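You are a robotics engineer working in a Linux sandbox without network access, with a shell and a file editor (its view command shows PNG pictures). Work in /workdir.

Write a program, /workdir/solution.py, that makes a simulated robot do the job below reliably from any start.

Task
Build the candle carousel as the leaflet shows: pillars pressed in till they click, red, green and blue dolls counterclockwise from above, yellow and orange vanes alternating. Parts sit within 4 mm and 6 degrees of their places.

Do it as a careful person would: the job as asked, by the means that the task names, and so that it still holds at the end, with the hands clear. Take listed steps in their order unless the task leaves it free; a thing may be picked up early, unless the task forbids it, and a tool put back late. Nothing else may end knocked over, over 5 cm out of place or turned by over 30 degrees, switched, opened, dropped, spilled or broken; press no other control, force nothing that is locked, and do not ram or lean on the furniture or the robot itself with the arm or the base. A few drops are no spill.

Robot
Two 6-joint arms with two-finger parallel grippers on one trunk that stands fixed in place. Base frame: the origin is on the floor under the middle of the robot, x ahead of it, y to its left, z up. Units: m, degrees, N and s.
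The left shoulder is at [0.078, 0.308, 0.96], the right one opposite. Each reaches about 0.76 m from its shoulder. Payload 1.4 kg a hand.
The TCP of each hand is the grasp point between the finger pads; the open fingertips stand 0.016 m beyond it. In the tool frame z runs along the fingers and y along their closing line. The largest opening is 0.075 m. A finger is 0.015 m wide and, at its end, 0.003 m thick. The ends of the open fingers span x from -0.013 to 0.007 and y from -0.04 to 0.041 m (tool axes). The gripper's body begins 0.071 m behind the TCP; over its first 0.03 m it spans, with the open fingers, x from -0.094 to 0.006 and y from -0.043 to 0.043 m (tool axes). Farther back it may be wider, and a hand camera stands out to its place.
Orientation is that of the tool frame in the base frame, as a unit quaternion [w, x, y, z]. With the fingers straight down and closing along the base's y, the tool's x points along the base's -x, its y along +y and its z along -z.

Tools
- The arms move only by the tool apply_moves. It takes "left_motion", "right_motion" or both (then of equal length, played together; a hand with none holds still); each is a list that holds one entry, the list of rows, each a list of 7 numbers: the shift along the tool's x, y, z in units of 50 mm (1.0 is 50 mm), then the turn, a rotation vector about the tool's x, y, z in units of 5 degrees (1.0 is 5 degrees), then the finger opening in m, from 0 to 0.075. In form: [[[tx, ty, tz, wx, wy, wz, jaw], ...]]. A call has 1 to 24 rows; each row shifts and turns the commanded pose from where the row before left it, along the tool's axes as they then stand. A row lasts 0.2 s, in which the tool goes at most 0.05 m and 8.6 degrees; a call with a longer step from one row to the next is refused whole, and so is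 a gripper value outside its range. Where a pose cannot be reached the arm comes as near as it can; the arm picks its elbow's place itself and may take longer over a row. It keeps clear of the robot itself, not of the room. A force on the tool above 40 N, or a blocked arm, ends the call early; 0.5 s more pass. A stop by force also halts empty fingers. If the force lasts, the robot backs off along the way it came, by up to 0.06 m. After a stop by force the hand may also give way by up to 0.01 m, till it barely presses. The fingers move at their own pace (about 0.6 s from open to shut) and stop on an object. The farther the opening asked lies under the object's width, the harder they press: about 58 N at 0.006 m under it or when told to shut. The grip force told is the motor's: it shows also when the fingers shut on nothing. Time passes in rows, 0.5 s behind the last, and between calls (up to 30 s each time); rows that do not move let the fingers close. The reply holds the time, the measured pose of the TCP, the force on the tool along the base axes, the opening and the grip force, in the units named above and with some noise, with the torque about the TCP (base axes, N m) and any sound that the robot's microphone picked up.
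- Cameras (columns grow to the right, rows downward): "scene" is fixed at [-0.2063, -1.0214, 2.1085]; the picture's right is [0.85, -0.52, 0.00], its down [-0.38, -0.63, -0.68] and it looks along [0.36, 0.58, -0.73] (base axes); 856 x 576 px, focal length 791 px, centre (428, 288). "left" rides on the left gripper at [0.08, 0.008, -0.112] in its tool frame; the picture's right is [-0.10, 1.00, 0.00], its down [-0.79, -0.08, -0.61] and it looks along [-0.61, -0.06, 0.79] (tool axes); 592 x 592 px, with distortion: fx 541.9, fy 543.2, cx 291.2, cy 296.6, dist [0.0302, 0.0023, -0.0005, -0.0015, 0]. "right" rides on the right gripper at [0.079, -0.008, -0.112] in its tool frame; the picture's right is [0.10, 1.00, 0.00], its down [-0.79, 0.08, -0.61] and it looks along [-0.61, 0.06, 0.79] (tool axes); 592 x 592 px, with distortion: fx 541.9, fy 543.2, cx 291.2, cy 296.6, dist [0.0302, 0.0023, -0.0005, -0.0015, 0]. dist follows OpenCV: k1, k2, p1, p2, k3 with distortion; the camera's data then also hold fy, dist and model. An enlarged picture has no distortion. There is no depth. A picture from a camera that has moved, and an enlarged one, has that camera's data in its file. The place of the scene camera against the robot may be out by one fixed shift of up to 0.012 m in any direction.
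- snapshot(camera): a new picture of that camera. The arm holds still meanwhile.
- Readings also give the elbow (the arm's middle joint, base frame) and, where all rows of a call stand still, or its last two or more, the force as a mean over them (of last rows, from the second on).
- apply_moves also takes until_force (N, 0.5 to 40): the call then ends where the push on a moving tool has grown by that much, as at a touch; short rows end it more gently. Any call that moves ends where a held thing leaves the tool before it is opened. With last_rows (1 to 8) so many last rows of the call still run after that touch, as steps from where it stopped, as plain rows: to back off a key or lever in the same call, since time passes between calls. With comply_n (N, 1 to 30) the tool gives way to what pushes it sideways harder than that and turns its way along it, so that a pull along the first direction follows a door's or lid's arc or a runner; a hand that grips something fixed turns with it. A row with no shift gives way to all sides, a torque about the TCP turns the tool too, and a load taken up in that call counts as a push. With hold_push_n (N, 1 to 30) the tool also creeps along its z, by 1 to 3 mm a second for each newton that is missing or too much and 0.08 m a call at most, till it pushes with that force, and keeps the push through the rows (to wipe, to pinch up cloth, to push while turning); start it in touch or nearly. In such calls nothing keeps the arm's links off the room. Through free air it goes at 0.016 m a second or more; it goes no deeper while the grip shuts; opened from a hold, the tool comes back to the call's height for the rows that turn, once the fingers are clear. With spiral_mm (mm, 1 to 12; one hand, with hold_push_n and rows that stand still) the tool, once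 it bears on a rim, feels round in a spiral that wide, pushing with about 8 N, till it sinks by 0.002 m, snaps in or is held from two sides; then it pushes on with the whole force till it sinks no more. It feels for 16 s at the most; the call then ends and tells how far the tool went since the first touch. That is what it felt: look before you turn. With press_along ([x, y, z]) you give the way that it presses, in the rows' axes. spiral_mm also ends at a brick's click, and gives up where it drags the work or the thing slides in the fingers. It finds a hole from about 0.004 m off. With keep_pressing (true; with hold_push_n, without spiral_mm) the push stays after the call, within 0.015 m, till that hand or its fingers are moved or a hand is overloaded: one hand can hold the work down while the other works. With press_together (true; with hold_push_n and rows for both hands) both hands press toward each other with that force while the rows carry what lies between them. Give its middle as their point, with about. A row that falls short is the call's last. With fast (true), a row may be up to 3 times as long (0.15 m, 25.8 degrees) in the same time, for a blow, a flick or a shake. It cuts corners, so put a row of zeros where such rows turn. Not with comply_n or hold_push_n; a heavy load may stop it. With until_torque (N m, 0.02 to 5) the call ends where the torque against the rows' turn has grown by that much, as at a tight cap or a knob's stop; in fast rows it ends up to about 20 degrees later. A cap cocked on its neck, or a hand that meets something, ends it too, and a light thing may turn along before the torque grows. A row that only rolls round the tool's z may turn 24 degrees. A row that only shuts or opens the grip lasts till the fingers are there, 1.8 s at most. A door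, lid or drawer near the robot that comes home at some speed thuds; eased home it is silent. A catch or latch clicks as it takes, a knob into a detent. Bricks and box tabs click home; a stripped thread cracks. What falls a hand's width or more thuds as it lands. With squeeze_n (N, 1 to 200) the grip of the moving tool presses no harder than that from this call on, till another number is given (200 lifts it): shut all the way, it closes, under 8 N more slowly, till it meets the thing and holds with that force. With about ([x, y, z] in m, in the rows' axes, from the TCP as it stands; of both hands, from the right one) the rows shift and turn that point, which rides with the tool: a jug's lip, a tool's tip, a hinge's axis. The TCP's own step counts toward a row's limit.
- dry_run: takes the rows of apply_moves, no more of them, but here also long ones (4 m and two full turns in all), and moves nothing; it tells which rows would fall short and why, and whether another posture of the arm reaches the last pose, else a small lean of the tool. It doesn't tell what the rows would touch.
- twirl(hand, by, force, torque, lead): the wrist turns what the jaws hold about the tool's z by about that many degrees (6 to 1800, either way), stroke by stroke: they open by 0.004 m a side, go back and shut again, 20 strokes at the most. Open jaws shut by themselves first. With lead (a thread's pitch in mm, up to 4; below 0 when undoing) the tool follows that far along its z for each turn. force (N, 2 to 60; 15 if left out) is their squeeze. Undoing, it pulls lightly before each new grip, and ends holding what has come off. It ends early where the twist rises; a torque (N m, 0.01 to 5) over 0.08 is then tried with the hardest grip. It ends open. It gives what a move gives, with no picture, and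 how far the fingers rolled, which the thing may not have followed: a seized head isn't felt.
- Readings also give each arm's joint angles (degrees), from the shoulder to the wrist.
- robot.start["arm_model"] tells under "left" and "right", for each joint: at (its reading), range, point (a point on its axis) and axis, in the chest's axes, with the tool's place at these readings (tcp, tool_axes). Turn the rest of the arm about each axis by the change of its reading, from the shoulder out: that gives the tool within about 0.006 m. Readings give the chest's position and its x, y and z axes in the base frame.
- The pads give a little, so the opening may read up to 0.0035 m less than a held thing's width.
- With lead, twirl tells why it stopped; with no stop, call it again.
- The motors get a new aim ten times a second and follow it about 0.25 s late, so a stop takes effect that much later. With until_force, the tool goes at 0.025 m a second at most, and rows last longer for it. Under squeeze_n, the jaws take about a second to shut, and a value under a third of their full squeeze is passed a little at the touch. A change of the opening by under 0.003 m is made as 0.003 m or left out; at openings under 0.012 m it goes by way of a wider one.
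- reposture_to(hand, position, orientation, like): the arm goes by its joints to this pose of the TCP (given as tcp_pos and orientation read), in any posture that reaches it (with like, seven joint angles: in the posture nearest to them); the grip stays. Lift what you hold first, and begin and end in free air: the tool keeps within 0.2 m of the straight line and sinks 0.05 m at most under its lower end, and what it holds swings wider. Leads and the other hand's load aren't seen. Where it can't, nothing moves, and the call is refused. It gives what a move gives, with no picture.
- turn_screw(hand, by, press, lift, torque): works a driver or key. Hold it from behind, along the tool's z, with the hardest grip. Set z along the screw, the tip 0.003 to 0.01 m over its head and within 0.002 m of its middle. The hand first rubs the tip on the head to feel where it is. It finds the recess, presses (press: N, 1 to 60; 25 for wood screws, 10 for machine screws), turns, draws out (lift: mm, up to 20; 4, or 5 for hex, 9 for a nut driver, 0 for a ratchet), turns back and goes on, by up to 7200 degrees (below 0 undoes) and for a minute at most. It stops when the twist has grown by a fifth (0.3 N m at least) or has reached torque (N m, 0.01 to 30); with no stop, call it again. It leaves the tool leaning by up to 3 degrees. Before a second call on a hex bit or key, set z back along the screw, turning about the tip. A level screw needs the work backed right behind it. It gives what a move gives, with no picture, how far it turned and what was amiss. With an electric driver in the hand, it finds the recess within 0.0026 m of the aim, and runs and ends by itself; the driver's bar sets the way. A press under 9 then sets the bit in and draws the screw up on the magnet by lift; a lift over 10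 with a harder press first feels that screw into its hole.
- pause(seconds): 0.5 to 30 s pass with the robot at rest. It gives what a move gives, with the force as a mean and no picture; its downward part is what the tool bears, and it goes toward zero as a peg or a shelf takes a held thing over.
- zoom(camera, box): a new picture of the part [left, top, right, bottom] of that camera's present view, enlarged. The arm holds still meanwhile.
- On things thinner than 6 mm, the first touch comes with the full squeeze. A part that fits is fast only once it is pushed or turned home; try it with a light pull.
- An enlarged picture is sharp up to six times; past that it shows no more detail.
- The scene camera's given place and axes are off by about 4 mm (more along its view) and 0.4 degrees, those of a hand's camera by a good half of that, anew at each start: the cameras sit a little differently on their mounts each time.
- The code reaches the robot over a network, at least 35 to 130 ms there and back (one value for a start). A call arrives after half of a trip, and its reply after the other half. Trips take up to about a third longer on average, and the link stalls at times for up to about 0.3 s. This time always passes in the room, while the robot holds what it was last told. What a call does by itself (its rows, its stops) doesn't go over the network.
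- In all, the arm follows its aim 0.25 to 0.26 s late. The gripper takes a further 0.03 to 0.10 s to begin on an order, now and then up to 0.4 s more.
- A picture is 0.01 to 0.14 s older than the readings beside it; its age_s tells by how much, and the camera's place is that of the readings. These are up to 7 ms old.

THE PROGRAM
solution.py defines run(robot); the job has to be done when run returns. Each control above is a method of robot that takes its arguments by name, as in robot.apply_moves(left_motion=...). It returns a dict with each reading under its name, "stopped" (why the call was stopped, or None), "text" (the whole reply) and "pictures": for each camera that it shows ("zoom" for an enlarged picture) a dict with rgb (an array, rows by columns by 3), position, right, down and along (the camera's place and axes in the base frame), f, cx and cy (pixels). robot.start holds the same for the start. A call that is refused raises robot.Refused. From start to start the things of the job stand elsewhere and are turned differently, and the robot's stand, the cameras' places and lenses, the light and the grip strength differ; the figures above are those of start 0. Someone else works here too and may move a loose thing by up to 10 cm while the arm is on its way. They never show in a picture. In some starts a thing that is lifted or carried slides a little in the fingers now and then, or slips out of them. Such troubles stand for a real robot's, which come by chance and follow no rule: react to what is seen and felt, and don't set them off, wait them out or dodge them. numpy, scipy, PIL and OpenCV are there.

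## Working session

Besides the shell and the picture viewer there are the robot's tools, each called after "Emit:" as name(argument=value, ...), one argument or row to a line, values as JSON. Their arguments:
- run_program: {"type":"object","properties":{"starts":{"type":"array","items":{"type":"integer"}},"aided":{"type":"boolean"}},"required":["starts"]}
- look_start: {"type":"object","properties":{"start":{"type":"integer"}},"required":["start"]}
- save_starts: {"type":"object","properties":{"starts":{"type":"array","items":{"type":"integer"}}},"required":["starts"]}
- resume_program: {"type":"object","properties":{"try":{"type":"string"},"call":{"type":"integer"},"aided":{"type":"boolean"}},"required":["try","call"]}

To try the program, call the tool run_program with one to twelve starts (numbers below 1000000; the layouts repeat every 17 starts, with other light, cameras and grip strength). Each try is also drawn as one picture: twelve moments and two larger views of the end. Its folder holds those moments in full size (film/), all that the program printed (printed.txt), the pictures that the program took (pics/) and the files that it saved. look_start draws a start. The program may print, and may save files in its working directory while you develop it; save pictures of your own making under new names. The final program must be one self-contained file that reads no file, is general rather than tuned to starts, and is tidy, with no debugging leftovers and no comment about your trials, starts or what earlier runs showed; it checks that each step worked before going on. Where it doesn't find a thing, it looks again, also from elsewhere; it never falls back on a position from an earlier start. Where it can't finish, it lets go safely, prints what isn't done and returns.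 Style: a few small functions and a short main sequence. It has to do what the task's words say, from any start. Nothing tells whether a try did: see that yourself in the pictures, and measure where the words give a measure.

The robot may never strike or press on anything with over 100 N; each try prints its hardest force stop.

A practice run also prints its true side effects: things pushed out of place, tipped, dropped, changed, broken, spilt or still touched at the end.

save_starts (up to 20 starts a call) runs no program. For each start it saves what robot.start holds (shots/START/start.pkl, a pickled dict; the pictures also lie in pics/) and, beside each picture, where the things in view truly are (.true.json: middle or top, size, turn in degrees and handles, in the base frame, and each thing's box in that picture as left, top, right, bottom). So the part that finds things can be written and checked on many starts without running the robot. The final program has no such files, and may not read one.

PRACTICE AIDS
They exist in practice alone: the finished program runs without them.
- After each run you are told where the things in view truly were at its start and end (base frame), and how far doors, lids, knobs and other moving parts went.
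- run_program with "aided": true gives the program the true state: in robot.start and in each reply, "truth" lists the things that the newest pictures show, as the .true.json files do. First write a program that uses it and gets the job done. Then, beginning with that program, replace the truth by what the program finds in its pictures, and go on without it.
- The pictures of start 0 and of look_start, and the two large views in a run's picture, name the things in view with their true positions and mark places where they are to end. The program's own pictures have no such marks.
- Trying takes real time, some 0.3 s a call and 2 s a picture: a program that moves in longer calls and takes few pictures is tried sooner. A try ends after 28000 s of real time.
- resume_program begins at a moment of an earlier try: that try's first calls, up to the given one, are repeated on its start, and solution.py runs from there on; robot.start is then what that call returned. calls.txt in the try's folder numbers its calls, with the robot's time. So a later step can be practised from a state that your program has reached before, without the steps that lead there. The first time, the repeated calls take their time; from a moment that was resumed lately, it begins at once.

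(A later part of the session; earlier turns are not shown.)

```bash
cd /workdir; sed -n 268,335p src/c_world.py; sed -n 1,106p src/d_arm.py
```

```text
        fine = 0.25 * (right - left)[at] / np.maximum((2 * middle - left - right)[at], 1e-6)
        return offsets[3:-3][at[1]] + np.clip(fine, -0.5, 0.5), peaks[at]

    def relative(self, thing, about):
        return thing.twists(about) - self.camera.twists(about)

    def fit(self, thing, least=0.5, group=None, within=spread(30, 30, 90, 90)):
        """Corrects the filter by the thing's outline. Gives the share of it that was seen (None if out of view).

        The shapes are not exact: so an outline may swell or shrink a little, and it tells the distance but roughly.
        """
        world, group = self.world, group or [thing]
        edges = [np.concatenate(column) for column in zip(*map(self.outline, group))]
        if edges[3].sum() < 14:
            return None
        before, about = world.save(), edges[0].mean(0)
        relative, sight = self.relative(thing, about), np.r_[about - self.camera.place, 0, 0, 0]
        cov = relative @ world.cov @ relative.T + np.diag(spread(0.15, 0.15, 0.15, 0.15) ** 2) + np.outer(sight, sight) * 0.004 ** 2
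        gain = world.cov @ relative.T @ np.linalg.inv(cov)
        coarse = self.search(edges, about, np.linalg.inv(np.linalg.inv(cov) + np.diag(within ** -2)))
        for member in (member for member in group if member.parent not in group):
            member.correct(np.linalg.solve(member.twists(about)[:, member.terms], coarse))
        points, normals, colours, weights = (np.concatenate(column) for column in zip(*map(self.outline, group)))
        world.restore(before)
        if weights.sum() < 10:
            return 0.0
        pixels, lever = self.project(points), np.c_[self.leverage(points, normals, about + coarse[:3]), np.ones(len(points))]
        swell = np.hypot(0.4, 0.15 * MM * self.focal / np.linalg.norm(sight))
        prior, twist = np.linalg.inv(block_diag(cov, swell ** 2)), np.zeros(7)
        for reach in (4, 3, 3, 2, 2, 2):
            offsets, strength = self.snap(pixels + normals * (lever @ twist)[:, None], normals, colours, reach)
            trust = weights * strength ** 2 / (strength ** 2 + 9) / (1 + (2.5 * offsets / reach) ** 2) ** 2
            trust /= 1 + trust.sum() / 40  # neighbouring points err alike
            known = lever.T * trust @ lever + prior
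            twist = np.linalg.solve(known, lever.T * trust @ (offsets + lever @ twist) - prior[:, :6] @ coarse)
        match = self.contrast(pixels + normals * (lever @ twist)[:, None], normals, colours, 1.5)
        share = np.sqrt(match * np.exp(-(offsets / 1.3) ** 2)) * (strength > 0) @ weights / weights.sum()
        if share >= least:
            world.correct(gain @ (coarse + twist[:6]))
            world.cov -= gain @ (cov - np.linalg.inv(known)[:6, :6]) @ gain.T
        return share

    def spin(self, thing, most):
        """Turns a round thing, by so many degrees at most, so that its holes lie where the picture shows them."""
        shape, angles = thing.shape, np.radians(np.arange(-most, most))
        frames = np.array([inv(self.camera.frame) @ thing.frame @ pose(turn=UP * angle) for angle in angles])
        pixels, ahead = (self.project(points @ frames[:, :3, :3].transpose(0, 2, 1) + frames[:, None, :3, 3], np.eye(4))
                         for points in (shape.points[shape.drawn], (shape.points + shape.second * MM)[shape.drawn]))
        sight = np.linalg.inv(frames)[:, None, :3, 3] - shape.points[shape.drawn]
        shown = ((pixels > 0) & (pixels < self.size)).all(2) & ((sight * shape.first[shape.drawn]).sum(2) > 0)
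        scores = (self.contrast(pixels, unit(ahead - pixels), shape.colour[shape.drawn], 3) - 0.15) * shown
        thing.correct(np.r_[np.zeros(5), angles[scores.sum(1).argmax()]])

    def blobs(self, colour, height, radius):
        """Places over the table where this colour fills a circle more than the ring round it, best first."""
        cell = max(radius / 7, 2.5)
        xs, ys = (np.arange(*span, cell * MM) for span in WORK_AREA)
        places = np.dstack([*np.meshgrid(xs, ys), np.full((len(ys), len(xs)), TABLE + height * MM)])
        plan = cv2.remap(np.float32(self.likeness[..., layer(colour)]) / 255,
                         np.float32(self.project(places)), None, cv2.INTER_LINEAR)
        distance = np.hypot(*np.mgrid[-12:13, -12:13]) * cell / radius
        circle, around = distance < 1, (distance > 1.2) & (distance < 1.6)
        score = cv2.filter2D(plan, -1, circle / circle.sum() - around / around.sum(), borderType=cv2.BORDER_CONSTANT)
        score = cv2.GaussianBlur(score, (0, 0), 1)
        peaks = (score == cv2.dilate(score, np.ones((15, 15)))) & (score > 0.1)
        return places[peaks][np.argsort(-score[peaks])]


# ---------------------------------------------------------------- the arms

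JOINTS = [0, 1, 3, 4, 5, 6]
SLACK = np.array([0.2, 0.3, 0.3, 0.3, 0.25, 0.25]) * DEG
FRICTION = np.array([0.3, 1.4, 1.2, 1.15, 1.0, 0.8]) * DEG
SWING = np.array([0.7, 1.1, 1.5, 1.8, 1.6, 1.4]) * DEG
SHOULDER = np.eye(6)[1]
STIFFNESS = np.array([80, 80, 80, 20, 10, 10])
ELBOW_LEAST = 24 * DEG
SPARE = np.array([4, 4, 10, 4, 4, 4]) * DEG  # how far plans keep from the joints' limits
OPEN = 0.075
GUARD = box(range(-160, 71, 23), range(-110, 111, 22), range(-260, 81, 34)) * MM  # the room that a hand wants to itself


class Failed(Exception):
    """A step did not work."""


def tool_pose(point, heading, tilt):
    """The tool at a point, its fingers leaning from straight down toward the heading."""
    return pose(point, UP * heading) @ pose(turn=[0, np.pi - tilt, 0])


def shifted(frame, shift):
    return pose(shift) @ frame


class Chain:
    """Kinematics of one arm, for many postures at once."""

    def __init__(self, start, side):
        model, chest = start["arm_model"][side], np.array(start["chest position"])
        self.at, self.limits = np.radians(model["at"])[JOINTS], np.radians(model["range"])[JOINTS].T
        self.limits[0, 2] = ELBOW_LEAST
        self.points, self.axes = np.array(model["point"])[JOINTS] + chest, unit(np.array(model["axis"])[JOINTS])
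        self.tool = pose(model["tcp"] + chest, rotvec(np.array(model["tool_axes"]).T))
        self.screws = np.zeros((6, 4, 4))
        self.screws[:, :3, :3] = np.cross(np.eye(3), self.axes[:, None])
        self.screws[:, :3, 3] = np.cross(self.points, self.axes)

    def forward(self, q):
        """The tool's pose and its Jacobian."""
        angles = (q - self.at)[..., None, None]
        links = np.eye(4) + np.sin(angles) * self.screws + (1 - np.cos(angles)) * (self.screws @ self.screws)
        for k in range(1, 6):
            links[..., k, :, :] = links[..., k - 1, :, :] @ links[..., k, :, :]
        frame = links[..., 5, :, :] @ self.tool
        axes = (links[..., :3, :3] @ self.axes[..., None])[..., 0]
        points = (links[..., :3, :3] @ self.points[..., None])[..., 0] + links[..., :3, 3]
        return frame, np.concatenate([np.cross(axes, frame[..., None, :3, 3] - points), axes], -1).swapaxes(-1, -2)

    def within(self, q, spare=SPARE):
        """The nearest posture that leaves each joint some room."""
        return np.clip(q, self.limits[0] + spare, self.limits[1] - spare)

    def inverse(self, frames, near=None):
        """Joint angles for these poses, and whether each is reached."""
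        q = np.broadcast_to(np.radians([0, 40, 80, 30, 90, 0]) if near is None else near, frames.shape[:-2] + (6,))
        for _ in range(30):
            now, jacobian = self.forward(q)
            error = np.concatenate([frames[..., :3, 3] - now[..., :3, 3],
                                    rotvec(frames[..., :3, :3] @ now[..., :3, :3].swapaxes(-1, -2))], -1)
            if np.abs(error).max() < 1e-6:
                break
            turned_over = jacobian.swapaxes(-1, -2)
            step = np.linalg.solve(turned_over @ jacobian + 1e-5 * np.eye(6), turned_over @ error[..., None])[..., 0]
            q = np.clip(q + step / np.maximum(1, np.abs(step).max(-1, keepdims=True) / 0.4), *self.limits)
        return q, np.abs(error).max(-1) < 1e-4


class Friction:
    """How far each motor's aim has to run ahead of its joint: a sag that wanders and a drag, learnt from the moves."""
    WANDER, SCATTER = np.array([0.02, 0.06, 0.13, 0.1, 0.04, 0.02]) * DEG, np.array([0.08, 0.15, 0.25, 0.25, 0.12, 0.12]) * DEG

    def __init__(self):
        self.lag, self.doubt = np.c_[np.zeros(6), FRICTION], np.zeros((6, 2, 2))
        self.forget(20, 0.2)

    def forget(self, moves, share=0.0):
        self.doubt = self.doubt + np.c_[moves * self.WANDER ** 2, (share * FRICTION) ** 2][..., None] * np.eye(2)

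    def lead(self, ways=0.0):
        return self.lag[:, 0] + self.lag[:, 1] * ways

    def learn(self, ways, leads):
        terms = np.c_[np.abs(ways), ways]
        shared = (self.doubt @ terms[..., None])[..., 0]
        gain = shared / ((shared * terms).sum(1) + self.SCATTER ** 2)[:, None]
        self.lag = self.lag + gain * (leads - self.lead(ways)).clip(-1.5 * DEG, 1.5 * DEG)[:, None]
        self.lag[:, 1] = self.lag[:, 1].clip(0.6 * FRICTION, 1.4 * FRICTION)
        self.doubt = self.doubt - gain[..., None] * shared[:, None]


class Offsets(Node):
    """Six joint errors."""

    def correct(self, step):
        self.local = self.local + step


class Arm(Offsets):
    """The true tool frame of one arm: the joint readings plus a lasting bias and a passing slack."""

    def __init__(self, world, robot, side):
        super().__init__(world, None, np.zeros(6), SLACK)
        self.bias = Offsets(world, None, np.zeros(6), np.full(6, 2.5 * DEG))
```

```bash
cd /workdir; cat src/e_kit.py src/f_plan.py
```

```text
# ---------------------------------------------------------------- finding the parts

HAND = "finger", "palm", "camera"
ASKEW = spread(1, 0.15, 0.15, 0.5)  # the drift of a thing that has fallen
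LEANS = [np.eye(4)] + [pose(turn=turned([20 * DEG, 0, 0], way)) for way in range(0, 360, 60)]


class Part(Thing):
    """A thing of the kit, and how it is picked out on the table: by a patch (colour, height, radius) that lies so far
    ahead of its origin, give or take the slip (all in mm), and by the yaws or the period (degrees) to try."""

    def __init__(self, world, name, shape, patch, yaws=(0,), period=None, slip=8, ahead=0, on=()):
        super().__init__(world, name, shape)
        self.patch, self.yaws, self.period, self.slip, self.ahead = patch, yaws, period, slip, ahead
        self.settle(*on or (None, self.local, spread(1, yaw=0.5 * bool(period or len(yaws) > 1))))


class Kit:
    """The robot's arms and all the parts."""

    def __init__(self, robot):
        world = self.world = World()
        self.arms = self.left, self.right = Arm(world, robot, "left"), Arm(world, robot, "right")
        self.left.other, self.right.other = self.right, self.left
        turns = np.array([0, -20, 20, -40, 40, -60, 60, -80, 80])
        self.base = Part(world, "base", BASE, ("wood", 20, 100), [-90], 180, 25)
        self.holder = Part(world, "holder", HOLDER, ("white", 34, 55), turns - 90, slip=12)
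        self.rack = Part(world, "rack", RACK, ("vane", 35, 100), turns[:5], slip=40, ahead=50)
        self.bridge = Part(world, "bridge", BRIDGE, ("green", 15, 40), turns - 90, slip=35)
        self.hub = Part(world, "hub", HUB, ("wood", 16, 39), period=60)
        self.dolls = [Part(world, colour + " doll", doll_shape(colour), (colour, 26, 18)) for colour in ("red", "green", "blue")]
        self.lights = [Part(world, "tea light", LIGHT, ("white", 15, 18), slip=4) for _ in range(4)]
        self.turntable = Part(world, "turntable", TURNTABLE, self.holder.patch, slip=12,
                              on=(self.holder, spot(0, 0, HOLDER_TOP), spread(0.3, 0.4, 0.4)))
        self.pillars = [Part(world, "pillar", PILLAR, ("red", 9, 12), on=(self.holder, spot(x, 0, HOLDER_TOP), spread(0.4, 0.4, 0.7)))
                        for x in (150, 95)]
        self.vanes = [Part(world, "vane", vane_shape("vane"), ("vane", 15, 20), range(0, 360, 24), ahead=50,
                           on=(self.rack, spot(0, y, RACK_TOP) @ pose(turn=[0, DEG, 0]), spread(0.4, 0.4, 1, 1)))
                      for y in range(125, -126, -50)]
        self.tints = np.zeros(6)

    def missing(self):
        return [thing for thing in self.world.things if thing.parent is None and not thing.found]


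def candidates(view, thing):
    """Places in a picture that have the thing's colour and that no other known thing accounts for."""
    places, eye = view.blobs(*thing.patch), view.camera.place
    ground = eye + (places - eye) * (TABLE + 2 * MM - eye[2]) / (places[:, 2:] - eye[2])
    others = [other for other in view.world.things if other.found and other.name not in HAND and not other.hangs_on(thing)
              and (thing.fell is None or other.shape not in (BASE, HOLDER, RACK))]
    return places[~view.hidden(ground, view.project(ground), others)]


def guesses(view, thing, near):
    """The ways in which a thing may lie, each with how far off it may be: as it lay before, flat on the table or,
    close to where it fell, askew on whatever it met."""
    def frames(about):
        found = [place for place in places if about is None or np.linalg.norm((place - about)[:2]) < 0.13 + thing.ahead * MM]
        return [pose([*place[:2], TABLE], UP * yaw) @ spot(-thing.ahead, 0, 0) for yaw in yaws for place in found[:3]]

    places, ways = candidates(view, thing), [(thing.lay, spread(2, 2, 2, 5))] if thing.lay else []
    yaws = [yaw_of(thing.frame)] if thing.period and len(thing.family()) > 1 else np.radians(thing.yaws)
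    if thing.shape.points[:, 2].min() > -MM:
        flat = [(frame, thing.slip) for frame in frames(near)] + [(thing.frame, 40)] * int(thing.place.any() and thing.slip > 10)
        ways += [((None, frame, thing.drift * [1, 1, 0, 0, 0, 1]), spread(slip, slip, 90, 5)) for frame, slip in flat]
    if thing.fell is not None:
        fallen = [shifted(frame, UP * 0.015) @ lean for frame in [thing.frame] + frames(thing.place) for lean in LEANS]
        ways += [((None, frame, ASKEW), spread(max(thing.slip, 12), 12, 7, 6)) for frame in [thing.fell] + fallen]
    return ways


def seek(view, thing, near=None):
    """Looks for a thing anywhere in a picture, or within a hand's width of a place. It counts as found only if the
    picture shows most of it where it fits best."""
    world, family = view.world, thing.family()
    least = 0.62 if len(family) == 1 else 0.52 if thing.place.any() else 0.58
    before, known, best = ((None, thing.local, thing.drift), world.save()), thing.found, (least, None)
    for member in family:
        member.found = True
    for lay, within in guesses(view, thing, near):
        world.restore(before[1])
        thing.settle(*lay)
        thing.loosen(spread(0, 0.1, 0.05) + 100 * thing.drift)
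        if view.shows(family) < (0.5 if thing.slip > 10 else 0.68) or (view.fit(thing, 0.35, family, within) or 0) < 0.35:
            continue
        if thing.period and len(family) == 1:
            view.spin(thing, thing.period / 2)
        thing.loosen((30 if thing.drift is ASKEW else 3) * thing.drift)
        share = (view.fit(thing, 0.35, family) or 0) + 0.15 * (thing.parent is not None) - 0.08 * (thing.drift is ASKEW)
        if share > best[0]:
            best = share, (lay, world.save()) if view.shows(family) > 0.65 else None
        if best[0] > 0.8:
            break
    lay, state = best[1] or before
    thing.settle(*lay)
    world.restore(state)
    for member in family:
        member.found = known or best[1] is not None
    thing.built_in &= not thing.found or thing.parent is not None
    return best[1] is not None


def track(view, wanted=(), others=None):
    """Fits the wanted things, and before them the others that the picture shows well. Gives the share seen of each."""
    things = [thing for thing in others or view.world.things if thing.found and thing.name not in HAND and thing not in wanted]
    sizes = {thing: view.outline(thing)[3].sum() for thing in things}
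    things = [thing for thing in sorted(things, key=sizes.get, reverse=True)
              if sizes[thing] > 100 or (sizes[thing] > 20 and view.shows([thing]) > 0.6)]
    for thing in wanted:
        if thing.spun and view.fit(thing, 0.35):
            view.spin(thing, thing.spun)
            thing.loosen(2 * thing.drift + spread(0, yaw=1))
            thing.spun = 0
    return {thing: view.fit(thing, 0.5 if thing in wanted else 0.55) or 0 for thing in things + list(wanted)}


def lookout(arm, x, y):
    """A tool pose high over this place, looking outward from the shoulder and as steeply down as the arm allows."""
    shoulder = arm.chain.points[0]
    frames = np.array([tool_pose([x, y, 1.01], np.arctan2(y - shoulder[1], x - shoulder[0]), tilt * DEG) for tilt in range(4, 50, 2)])
    return frames[arm.posture(frames)[1].argmax()]


def scan(kit, view):
    """Gives up the loose things that a picture should show and does not, and looks in it for all that are missing."""
    track(view)
    for thing in [thing for thing in kit.world.things if thing.parent is None]:
        family = [member for member in thing.family() if member.found]
        if thing.found and view.shows(family) > 0.7 and (view.fit(thing, np.inf, family) or 1) < 0.4 + 0.1 * (len(family) > 1):
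            log('NOTE given up', thing.name)
            thing.lose()
        if not thing.found:
            seek(view, thing)
    kit.tints += [view.tint(vane) if vane.found else 0 for vane in kit.vanes]


def survey(kit):
    """Looks over the table from above until every part is found."""
    elsewhere = np.random.default_rng().uniform(-0.025, 0.025, (3, 2)) + [(0.41, 0.2), (0.38, 0.45), (0.27, 0.23)]
    for places in ([(0.38, 0.12), (0.43, 0.32), (0.26, 0.32)], elsewhere):
        for arm in [arm for arm in kit.arms if not arm.held]:
            for x, y in places:
                travel(arm, lookout(arm, x, arm.sign * y))
                view = arm.view()
                view.fit(arm.fingers[0], 0.65, arm.fingers)
                scan(kit, view)
        if not kit.missing() and (np.abs(kit.tints) > 20).sum() >= 5:
            return
    raise Failed("not found: " + ", ".join(thing.name for thing in kit.missing()))


# ---------------------------------------------------------------- choosing grasps

ROUND = [spot(0, 0, 0, yaw) for yaw in range(0, 360, 12)]
TILTS = np.arange(8, 53, 4) * DEG
BACK = spot(0, 0, -45)
HOVER = 0.017
CLEAR, BRUSHING = 1.5 * MM, -1.5 * MM  # the room that the hand is to have, and the least that will do


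class Grip:
    """How a kind of part is held: the fingertips' height over its origin, its width there, how much wider the jaws
    open, how deep it goes into its seat (all in mm), the squeeze (N), and the places and headings for the hand."""

    def __init__(self, tips, width, play, depth, squeeze, sites=ROUND):
        self.tips, self.width, self.opening, self.depth = tips * MM, width * MM, (width + play) * MM, depth * MM
        self.squeeze, self.sites = squeeze, sites
        upright = [tool_pose(UP * (tips + 6.1 * np.sin(tilt) + 6 * np.cos(tilt)) * MM, 0, tilt) @ spot(0, 0, -10) for tilt in TILTS]
        self.holds = np.array(sites)[:, None] @ np.array(upright)  # the tool's poses in the part's frame, by site and tilt


POCKET_WALLS = [spot(0, 0, 0, yaw) @ spot(0, side * 113.8, 0) for yaw in range(45, 360, 90) for side in (-1, 1)]
GRIPS = {"base": Grip(15.2, 8.2, 16, 0, 200, POCKET_WALLS), "turntable": Grip(108, 9.2, 24, 14, 40),
         "doll": Grip(9, 26, 18, 5, 20), "pillar": Grip(78, 17, 20, 13, 200), "tea light": Grip(7, 38, 14, 5, 30),
         "bridge": Grip(3, 26, 22, 43, 40, [spot(0, 0, 0), spot(0, 0, 0, 180)]),
         "hub": Grip(21, 17.7, 22, 15.4, 30), "vane": Grip(7.5, 12.9, 6, 15, 25, [spot(3, 0, 0)])}
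BRIDGE_HOOK = Grip(4, 0, 60, 0, 0, [spot(0, side * 31, 0, side * 90) for side in (-1, 1)])


def grip_of(part):
    return next(grip for name, grip in GRIPS.items() if part.name.endswith(name))


def ease(arm, part, frame, grip, holds, least=CLEAR):
    """How good each hold is for taking or leaving a part that stands at this frame: the room round the hand in mm,
    less a toll on awkward postures. Below 0 it is of no use."""
    tools = frame @ holds
    flat = tools.reshape(-1, 4, 4)
    stations = np.array([flat, shifted(flat, UP * (grip.depth + HOVER)), flat @ BACK])
    postures, reached = arm.posture(stations, 2 * DEG if part is arm.held else SPARE)
    points = obstacles(arm, [part] + arm.other.parts)
    points = points[points[:, 2] > frame[2, 3] + grip.tips - 0.5 * MM]
    shapes = [shape for shape in hand_shapes(arm, grip.opening) if shape[0] is not part.shape]
    room = np.where(reached.all(0), 0.012, -1.0)
    for station in postures:
        left = room > least
        room[left] = np.minimum(room[left], clearance(arm, station[left], points, shapes, 0.012, 0))
    _, _, elbow, _, side, roll = np.degrees(postures[1]).T
    toll = ((side - 90) / 50) ** 2 + (roll / 80) ** 2 + (np.maximum(62 - elbow, 0) / 12) ** 2 + (lean_of(flat) / DEG / 60 - 3) ** 2
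    return np.where(room > least, (room - least + MM) / MM / (1 + toll / 3), -1).reshape(tools.shape[:-2])


def appeal(arm, part, holds):
    """From 0 to 1: a hold counts less where the hand's camera cannot see the part, or where one like it was tried."""
    tools, points = part.frame @ holds, obstacles(arm, [part])
    eyes, tips = (tools @ arm.mount)[..., None, :3, 3], tools[..., None, :3, 3]
    sight = eyes + np.linspace(0, 0.85, 20)[:, None] * (tips - eyes)
    room = cKDTree(points[points[:, 2] > tips[..., 2].min()]).query(sight, distance_upper_bound=0.02)[0].min(-1)
    unlike = [np.linalg.norm((tools - tool)[..., :3, :3], axis=(-2, -1)) for tool in part.tried]
    return np.clip((room - 0.003) / 0.01, 0.2, 1) * np.prod([1 - 0.6 * np.exp(-4 * far ** 2) for far in unlike], axis=0)


def best_of(scores):
    """The index of the best score; None if all are of no use."""
    return np.unravel_index(scores.argmax(), scores.shape) if scores.max() > 0 else None


def choose_grasp(kit, parts, seat, least=CLEAR):
    """The arm, part and hold that serve best both for taking one of these parts and for leaving it in the seat."""
    grip, scores = grip_of(parts[0]), []
    for arm in kit.arms:
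        leaving = ease(arm, parts[0], seat.frame, grip, seat.turns[:, None] @ grip.holds[0], least).max(0)
        taking = np.array([ease(arm, part, part.frame, grip, grip.holds, least) for part in parts])
        both = np.where((taking > 0) & (leaving > 0), 2 / (1 / np.abs(taking) + 1 / np.abs(leaving)), -1)
        scores.append(both * [appeal(arm, part, grip.holds) for part in parts])
    choice = best_of(np.array(scores))
    log('  plan', choice, np.max(scores))
    return choice and (kit.arms[choice[0]], parts[choice[1]], grip.holds[choice[2:]])


def handiest(kit, parts):
    """Of these parts, the one that is off the table already, or else the one that is easiest to take at a slant."""
    grip = grip_of(parts[0])
    holds = grip.holds[:, TILTS > 42 * DEG]
    return max(parts, key=lambda part: (part.parent is not None, max(
        (ease(arm, part, part.frame, grip, holds) * appeal(arm, part, holds)).max() for arm in kit.arms)))


def way_of(thing, goal):
    """A thing's frames as it goes to the goal: over the table or, in a seat, round its axis."""
    shift, turn = (goal[:3, 3] - thing.place) * [1, 1, 0] * (thing.parent is None), wrap(yaw_of(goal) - yaw_of(thing.frame))
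    count = int(2 + abs(turn) / (15 * DEG) + np.linalg.norm(shift) / 0.03)
    return [shifted(thing.frame, shift * share) @ pose(turn=UP * turn * share) for share in np.linspace(0, 1, count)]


def choose_stroke(kit, thing, grip, way):
    """The free arm and the hold that bring a thing far along a way, and that much of the way. A hold that travels far
    itself is best: it leads the thing, and need not twist it."""
    start, local, sites = thing.frame, thing.local, np.array(grip.sites)
    scores, best = np.array([np.full(grip.holds.shape[:2], -1 if arm.held else np.inf) for arm in kit.arms]), (0, None)
    for done, frame in enumerate(way):
        thing.local = local @ inv(start) @ frame
        for arm, score in zip(kit.arms, scores):
            if score.max() > 0:
                score[score > 0] = np.minimum(score[score > 0], ease(arm, thing, frame, grip, grip.holds[score > 0]))
        travelled = np.linalg.norm(((frame - start) @ sites)[:, :3, 3], axis=1) + done * 0.005
        worth = np.sign(scores) * np.sqrt(np.abs(scores)) * travelled[:, None]
        if worth.max() > best[0]:
            side, *choice = best_of(worth)
            best = worth.max(), (kit.arms[side], grip.holds[tuple(choice)], way[1:done + 1])
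            log('  stroke', done, len(way) - 1, side, choice, scores[(side, *choice)])
    thing.local = local
    if not best[1]:
        raise Failed("the %s cannot be moved on" % thing.name)
    return best[1]


def roomiest(kit, thing, frames, wanted):
    """Of these frames for a thing on the table, the one with the most room round it; else the nearest to the wanted."""
    others = cKDTree(obstacles(kit.left, thing.family() + kit.right.parts))
    return max(frames, key=lambda frame: min(others.query(carry(frame, thing.shape.points))[0].min(), 0.022)
               - 0.2 * np.linalg.norm(frame[:3, 3] - wanted[:3, 3]) - 0.02 * abs(yaw_of(inv(wanted) @ frame)))
```

```bash
cd /workdir; cat src/g_hand.py
```

```text
# ---------------------------------------------------------------- handling

def refit(view, thing, least):
    """Fits a thing that is not quite as expected, allowing it and the hand that holds it ever more to have shifted."""
    tries = []
    for wider in (0, 3, 8):
        before = view.world.save()
        thing.loosen(thing.drift * wider)
        if isinstance(thing.parent, Arm):
            thing.parent.loosen(SLACK * wider / 4)
        tries.append(((view.fit(thing, least) or 0) - 0.01 * wider, view.world.save()))
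        view.world.restore(before)
    share, state = max(tries, key=lambda entry: entry[0])
    if share > least:
        view.world.restore(state)
    return share > least


def look(arm, *wanted, close=None, least=0.42):
    """Takes a picture, and with the other hand one of a point from close, and fits what they show. The wanted things
    may have shifted; each must be seen. Gives the first picture."""
    if arm.held and arm.gap < grip_of(arm.held).width - 6 * MM:
        raise Failed("the %s slipped out of the fingers" % arm.held.name)
    for thing in arm.world.things:
        thing.shake(1 if thing in wanted or thing is wanted[0].root() else 0.1)
    views, unseen = [], set(wanted)
    for eye, point, others in [(arm, None, None), (arm.other, close, wanted[0].root().family())][:1 + (close is not None)]:
        eye.shake(np.full(6, 0.85))
        view = eye.view(point)
        views.append(view)
        shares = track(view, wanted, others)
        for thing in wanted:
            plain = view.outline(thing)[3].sum() > 60 and (others or thing is arm.held)
            if shares[thing] >= 0.5 or plain and refit(view, thing, 0.45):
                unseen.discard(thing)
    for thing in filter(unseen.__contains__, wanted):
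        if not any([refit(view, thing, 0.3 if thing is arm.held else least) for view in views]):
            miss(views[0], thing)
    return views[0]


def miss(view, thing):
    """Deals with a thing that is not where it was: it or its carrier may have been moved a little, or be lost."""
    root = thing.root()
    if root is not thing and refit(view, root, 0.55):
        root = thing
    elif root.parent is None and seek(view, root, root.place) and refit(view, thing, 0.42):
        return
    if not isinstance(root.parent, Arm):
        root.lose()
    raise Failed("the %s is not where it should be" % thing.name)


def park(arm, point=None):
    """Takes an idle hand out of the way, to where its camera looks at this point of the carousel."""
    crowded = point is not None and arm.sign * point[1] > 0.05 and point[2] < TABLE + 0.05
    eye = np.array([0.21, 0.46, 1.0] if crowded else [0.24, 0.38, 1.07]) * [1, arm.sign, 1]
    way = (WORK_SPOT if point is None else point) - eye
    frame = tool_pose(0 * UP, np.arctan2(way[1], way[0]), np.arctan2(np.hypot(*way[:2]), -way[2]) - 23 * DEG)
    off = np.linalg.norm(arm.camera.place - eye)
    if arm.held:
        travel(arm, lookout(arm, 0.42, arm.sign * 0.3))
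    elif off > 0.13 or point is not None and (off > 0.05 or frame[:3, 2] @ arm.frame[:3, 2] < np.cos(5 * DEG)):
        travel(arm, shifted(frame, eye - carry(frame, arm.mount[:3, 3])), OPEN)


def reach(arm, part, grip, hold):
    """Brings the open hand round a part, looking on the way. If it ends too far off, it draws back and comes anew."""
    def station(back):
        return part.frame @ hold @ spot(0, 0, -back)

    park(arm.other)
    arm.jaw = grip.opening
    travel(arm, station(60))
    near_enough, expected = np.clip((grip.opening - grip.width) / 4, 1.5 * MM, 3 * MM), part.place
    look(arm, part)
    for count, backs in enumerate([(40, 26), (12,)] + [(0,)] * 5):
        if np.linalg.norm(part.place - expected) > 0.02:
            raise Failed("the %s has moved" % part.name)
        if count > 2:
            arm.glide(station(15), step=0.003)
        arm.glide(*map(station, backs), step=0.003 + backs[-1] * 1e-4)
        look(arm, part, least=0.33)
        log('   miss', (inv(station(0)) @ arm.frame)[:3, 3] / MM, rotvec((inv(station(0)) @ arm.frame)[:3, :3]) / DEG, 'z %.1f' % ((arm.place[2] - station(0)[2, 3]) / MM))
        off = (arm.place - station(0)[:3, 3]) / max(1, count / 3.3)
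        if np.linalg.norm(off) < near_enough and abs(off[2]) < 1.6 * MM:
            return
    raise Failed("the fingers do not get round the " + part.name)


def grab(arm, part, grip):
    """Shuts the fingers on a part."""
    arm.set_jaw(0, squeeze_n=grip.squeeze)
    log('   gap %.1f' % (arm.gap / MM))
    if not -4 * MM < arm.gap - grip.width < 2.5 * MM:
        arm.set_jaw(grip.opening)
        raise Failed("the fingers missed the " + part.name)


def rock_out(arm, height):
    """Lifts with a rocking wrist, so that a tenon does not jam in its slot."""
    rows = np.arange(int(height / (0.55 * MM)))
    postures = np.linspace(arm.true, arm.chain.inverse(shifted(arm.frame, UP * height), arm.true)[0], len(rows))
    postures[:, 4] += 0.9 * DEG * np.sin(rows * np.pi / 4)
    arm.follow(postures[1:], 0)


def pick(arm, part, hold):
    """Takes a part and lifts it clear; from then on it rides with the tool."""
    grip, rack = grip_of(part), part.parent if part.parent and part.parent.shape is RACK else None
    part.tried.append(part.frame @ hold)
    reach(arm, part, grip, hold)
    local, keyed = inv(arm.frame) @ part.frame, len(grip.holds) < 3
    grab(arm, part, grip)
    local[1, 3] = 0
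    start = arm.source = arm.frame
    arm.held, arm.clicked, part.lay = part, False, (part.parent, part.local, part.drift)
    part.settle(arm, local, spread(0.3, 0.3, 0.4, 0.4 * keyed))
    part.loosen(3.3 * part.drift)
    if rack:
        rock_out(arm, grip.depth + 0.002)
    else:
        arm.glide(shifted(start, UP * (grip.depth + 0.002)), step=0.003, force=0)
    arm.glide(shifted(start, UP * (grip.depth + HOVER)), force=0)
    arm.friction.forget(5)
    view = look(arm, part)
    if rack and not refit(view, rack, 0.52) and put_back(arm):
        raise Failed("the rack came along with the " + part.name)


def put_back(arm, margin=6 * MM):
    """Lowers the held part to where it was taken. Lets go if it gets there, else lifts it again; tells which."""
    part, above = arm.held, arm.frame
    arm.glide(arm.source, step=0.003, force=2)
    if arm.place[2] > arm.source[2, 3] + margin:
        arm.glide(above, force=0)
        return False
    part.settle(*part.lay)
    part.root().loosen(4 * part.root().drift)
    let_go(arm, grip_of(part))
    return True


def let_go(arm, grip):
    """Opens the hand and draws it back."""
    arm.held = None
    arm.set_jaw(grip.opening)
    arm.glide(arm.frame @ spot(0, 0, -15), arm.frame @ BACK, step=0.006)


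def drag(arm, thing, way, force=0):
    """Takes a thing that the hand holds or touches through these frames, without lifting it."""
    local, movable, gap = inv(thing.frame) @ arm.frame, thing.parent is None, arm.gap
    if arm.glide(*(frame @ local for frame in way), step=0.008, force=force) and arm.gap > gap - 2 * MM:
        behind = np.clip(arm.chain.inverse(way[-1] @ local, arm.true)[0] - arm.true, -2.5 * DEG, 2.5 * DEG)
        arm.follow([arm.true + behind * share for share in (1, 1.4, 1.8)], force)
    moved = inv(thing.frame) @ arm.frame @ inv(local)
    thing.correct(np.r_[moved[:2, 3] * movable, 0, 0, 0, yaw_of(moved)])
    thing.loosen(spread(10 * movable, yaw=6))
    thing.spun = 40 * (thing.shape in (BASE, TURNTABLE) and len(thing.family()) == 1)


def stroke(kit, thing, grip, goal):
    """Slides or turns a thing toward this frame, as far as one hold allows. A grip with no squeeze only pushes."""
    arm, hold, way = choose_stroke(kit, thing, grip, way_of(thing, goal))
    reach(arm, thing, grip, hold)
    if grip.squeeze:
        grab(arm, thing, grip)
    drag(arm, thing, way, 4 * (thing is kit.base))
    let_go(arm, grip)
    look(arm, thing)


def steer(kit, thing, grip, goal):
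    """Slides or turns a thing, stroke by stroke, to about this frame."""
    for _ in range(7):
        off = inv(thing.frame) @ way_of(thing, goal)[-1]
        log('  left to go', off[:3, 3] / MM, yaw_of(off) / DEG)
        if np.linalg.norm(off[:3, 3]) < 0.013 and abs(yaw_of(off)) < 7 * DEG:
            return
        stroke(kit, thing, grip, goal)
    raise Failed("the %s does not go where it is wanted" % thing.name)


# ---------------------------------------------------------------- putting in

class Seat:
    """The place of a part on its owner. With no period (degrees) the part may face any way. It has to be lined up to
    within the slack (mm) where it meets the rim, and then lies within the play. With a guide, the rim is the shoulder
    of that shaft, which lies by the free way (mm) below its tip."""

    def __init__(self, owner, local, period=None, slack=0.5, play=spread(0.5, 0.3, 0.5, 0.3), guide=None, free=0, clicks=False):
        self.owner, self.local, self.period, self.play, self.guide = owner, local, period and period * DEG, play, guide
        self.slack, self.free, self.clicks = slack * MM, free * MM, clicks
        self.turns = np.array([spot(0, 0, 0, yaw) for yaw in range(0, 360, period or 12)])

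    @property
    def frame(self):
        return self.owner.frame @ self.local

    def facing(self, frame):
        """The seat, turned by whole periods (or freely) so that it faces most like this frame."""
        turn = yaw_of(inv(self.frame) @ frame)
        return self.frame @ pose(turn=UP * (turn - wrap(turn, self.period) if self.period else turn))

    def height(self, part):
        return (inv(self.frame) @ part.frame)[2, 3]

    def rim(self, part):
        return grip_of(part).depth - self.free

    def mouth(self, part):
        """The frame of the part as it meets the rim."""
        frame = shifted(self.facing(part.frame), UP * self.rim(part))
        if self.guide:
            frame[:2, 3] = carry(self.guide.frame, UP * SHAFT_TOP * MM)[:2]
        return frame

    def look(self, arm, part):
        look(arm, self.guide or self.owner, part, close=self.mouth(part)[:3, 3])

    def holds(self, part):
        """Whether the part sits well here."""
        off = inv(self.facing(part.frame)) @ part.frame
        log('   sits', off[:3, 3] / MM, rotvec(off[:3, :3]) / DEG)
        return np.linalg.norm(off[:3, 3]) < 3.2 * MM and np.linalg.norm(rotvec(off[:3, :3])) < 5 * DEG


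def landing(arm, part, goal):
    """The turns of the shoulder and the two wrist bends that land the foot of a held part as at the goal frame, and
    by how much it lands aside if either bend is left out."""
    foot, turns = UP * part.shape.points[:, 2].min(), np.zeros(6)
    for _ in range(3):
        frame, jacobian = arm.chain.forward(arm.true + turns)
        point = carry(frame @ part.local, foot)
        lever = jacobian[:3] + np.cross(jacobian[3:].T, point - frame[:3, 3]).T
        turns[[1, 3, 4]] += np.linalg.solve(lever[:, [1, 3, 4]], carry(goal, foot) - point)
    return turns, np.linalg.norm(lever - np.outer(lever[:, 1], lever[2] / lever[2, 1]), axis=0) * np.abs(turns)


def dip(arm, turn, force=None):
    """Lowers or raises the tool by the shoulder alone: the other joints stay stuck, so the way is known exactly."""
    arm.follow([arm.true + SHOULDER * part for part in np.linspace(0, turn, 2 + int(abs(turn) / (0.35 * DEG)))[1:]], force)


def line_up(arm, part, seat, aside):
    """Brings a held part close over its seat, so that a dip of the shoulder lands it there. Gives that dip."""
    for count in range(22):
        seat.look(arm, part)
        goal = shifted(seat.mouth(part), aside)
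        if np.linalg.norm((goal[:3, 3] - part.place)[:2]) > 0.025:
            raise Failed("the seat of the %s has moved" % part.name)
        turns, misses = landing(arm, part, goal)
        posture = arm.chain.inverse(goal @ inv(part.local), arm.true)[0]
        crooked = np.linalg.norm(rotvec((inv(goal) @ arm.chain.forward(arm.true + turns)[0] @ part.local)[:3, :3]))
        over = part.place[2] - goal[2, 3] - seat.free
        log('   hover', (inv(goal) @ part.frame)[:3, 3] / MM, 'crooked %.1f' % (crooked / DEG), 'turns', np.round(turns / DEG, 2).tolist(), misses[3:5] / MM)
        if crooked > (1 if seat.free else 1.5) * DEG or over > 14 * MM:
            arm.nudge(posture - arm.true - SHOULDER * (seat.free + 7 * MM) / -arm.chain.forward(posture)[1][2, 1])
        elif misses.max() < seat.slack * (1 + count / 15):
            break
        elif over < 2 * MM:
            dip(arm, -0.8 * DEG)
        else:
            arm.nudge(turns * (misses > 0.7 * seat.slack))
    return turns[1]


def wriggle(arm, goal, force):
    """Presses toward a tool pose while the wrist goes round in small circles."""
    centre = arm.chain.inverse(goal, arm.true)[0] - (arm.true - arm.q) + arm.friction.lead(SHOULDER) + arm.bear(force, arm.q)
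    angles = np.arange(13) * np.pi / 3
    size = (1.6 + 0.9 * np.sin(angles / 4)) * DEG
    circle = np.outer(size * np.cos(angles), np.eye(6)[3]) + np.outer(size * np.sin(angles), np.eye(6)[4])
    arm.send([*(centre + circle), centre, centre])


def ease_in(arm, part, seat, aside):
    """Lowers a held part into its seat. Tells whether it got there."""
    dip(arm, line_up(arm, part, seat, aside) + 1.3 * DEG, 0)
    log('   dipped', (inv(seat.frame) @ part.frame)[:3, 3] / MM)
    for attempt in range(4):
        seat.look(arm, part)
        log('   seen', (inv(seat.frame) @ part.frame)[:3, 3] / MM, rotvec((inv(seat.facing(part.frame)) @ part.frame)[:3, :3]) / DEG)
        if seat.height(part) < (5 if seat.clicks else 1.8) * MM:
            return True
        if seat.height(part) > seat.rim(part) - 1 * MM or attempt == 3:
            return False
        goal = seat.facing(part.frame) @ inv(part.local)
        if attempt:
            wriggle(arm, goal, 3)
        else:
            arm.glide(goal, step=0.003, force=3)


def press_home(arm, part):
    for force in (12, 20, 27, 33, 33):
        if not arm.clicked:
            arm.follow([arm.true], force)
            log('   pressed', force, arm.clicked, part.place / MM)
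    if not arm.clicked:
        raise Failed("the %s did not click" % part.name)


def next_aim(seat, misses):
    """Where the opening most likely lies from where it seems to be, after the part has met the rim at these places."""
    scale, places = 1.7 * seat.slack, box(np.arange(-15, 16) / 5, np.arange(-15, 16) / 5, [0])
    odds = np.exp(-0.5 * (places ** 2).sum(1))
    for place in misses:
        odds *= 1 - 0.8 * np.exp(-((places - place / scale) ** 2).sum(1))
    return scale * places[odds.argmax()]


def put_in(arm, part, seat):
    """Carries a held part to its seat and puts it in. After a miss it lifts the part and aims a little differently."""
    grip, holds, misses = grip_of(part), seat.turns @ inv(part.local), []
    choice = best_of(ease(arm, part, seat.frame, grip, holds, BRUSHING - MM))
    if choice is None:
        raise Failed("the seat of the %s is out of reach" % part.name)
    park(arm.other, seat.mouth(part)[:3, 3])
    travel(arm, shifted(seat.frame @ holds[choice], UP * (grip.depth + HOVER)))
    part.loosen(3 * part.drift)
    for _ in range(12):
        if ease_in(arm, part, seat, next_aim(seat, misses)):
            return seat.clicks and press_home(arm, part)
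        misses.append((part.place - seat.mouth(part)[:3, 3]) * [1, 1, 0])
        dip(arm, (grip.depth + 0.007 - seat.height(part)) / arm.chain.forward(arm.q)[1][2, 1])
    raise Failed("the %s did not go in" % part.name)


def leave(arm, part, seat):
    """Lets go of a part in its seat and checks how it sits."""
    part.hang(seat.owner, inv(seat.owner.frame) @ seat.facing(part.frame), seat.play * 2)
    part.drift, part.spun = seat.play, {TURNTABLE: 60, HUB: 30}.get(part.shape, 0)
    let_go(arm, grip_of(part))
    seat.look(arm, part)
    if not seat.holds(part):
        raise Failed("the %s does not sit well" % part.name)
    part.built_in, part.rest = True, seat.local


def fetch(kit, parts, seat):
    """Takes one of these like parts for the seat, first of all one that sits badly there. Gives the arm and the part."""
    for arm in kit.arms:
        if arm.held in parts:
            return arm, arm.held
    parts = [part for part in parts if not part.built_in]
    parts = [part for part in parts if part.parent is seat.owner] or parts
    grasp = choose_grasp(kit, parts, seat) or choose_grasp(kit, parts, seat, BRUSHING)
    if grasp is None:
        raise Failed("no grasp for the " + parts[0].name)
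    pick(*grasp)
    return grasp[:2]


def install(kit, parts, seat):
    arm, part = fetch(kit, parts, seat)
    put_in(arm, part, seat)
    leave(arm, part, seat)
```

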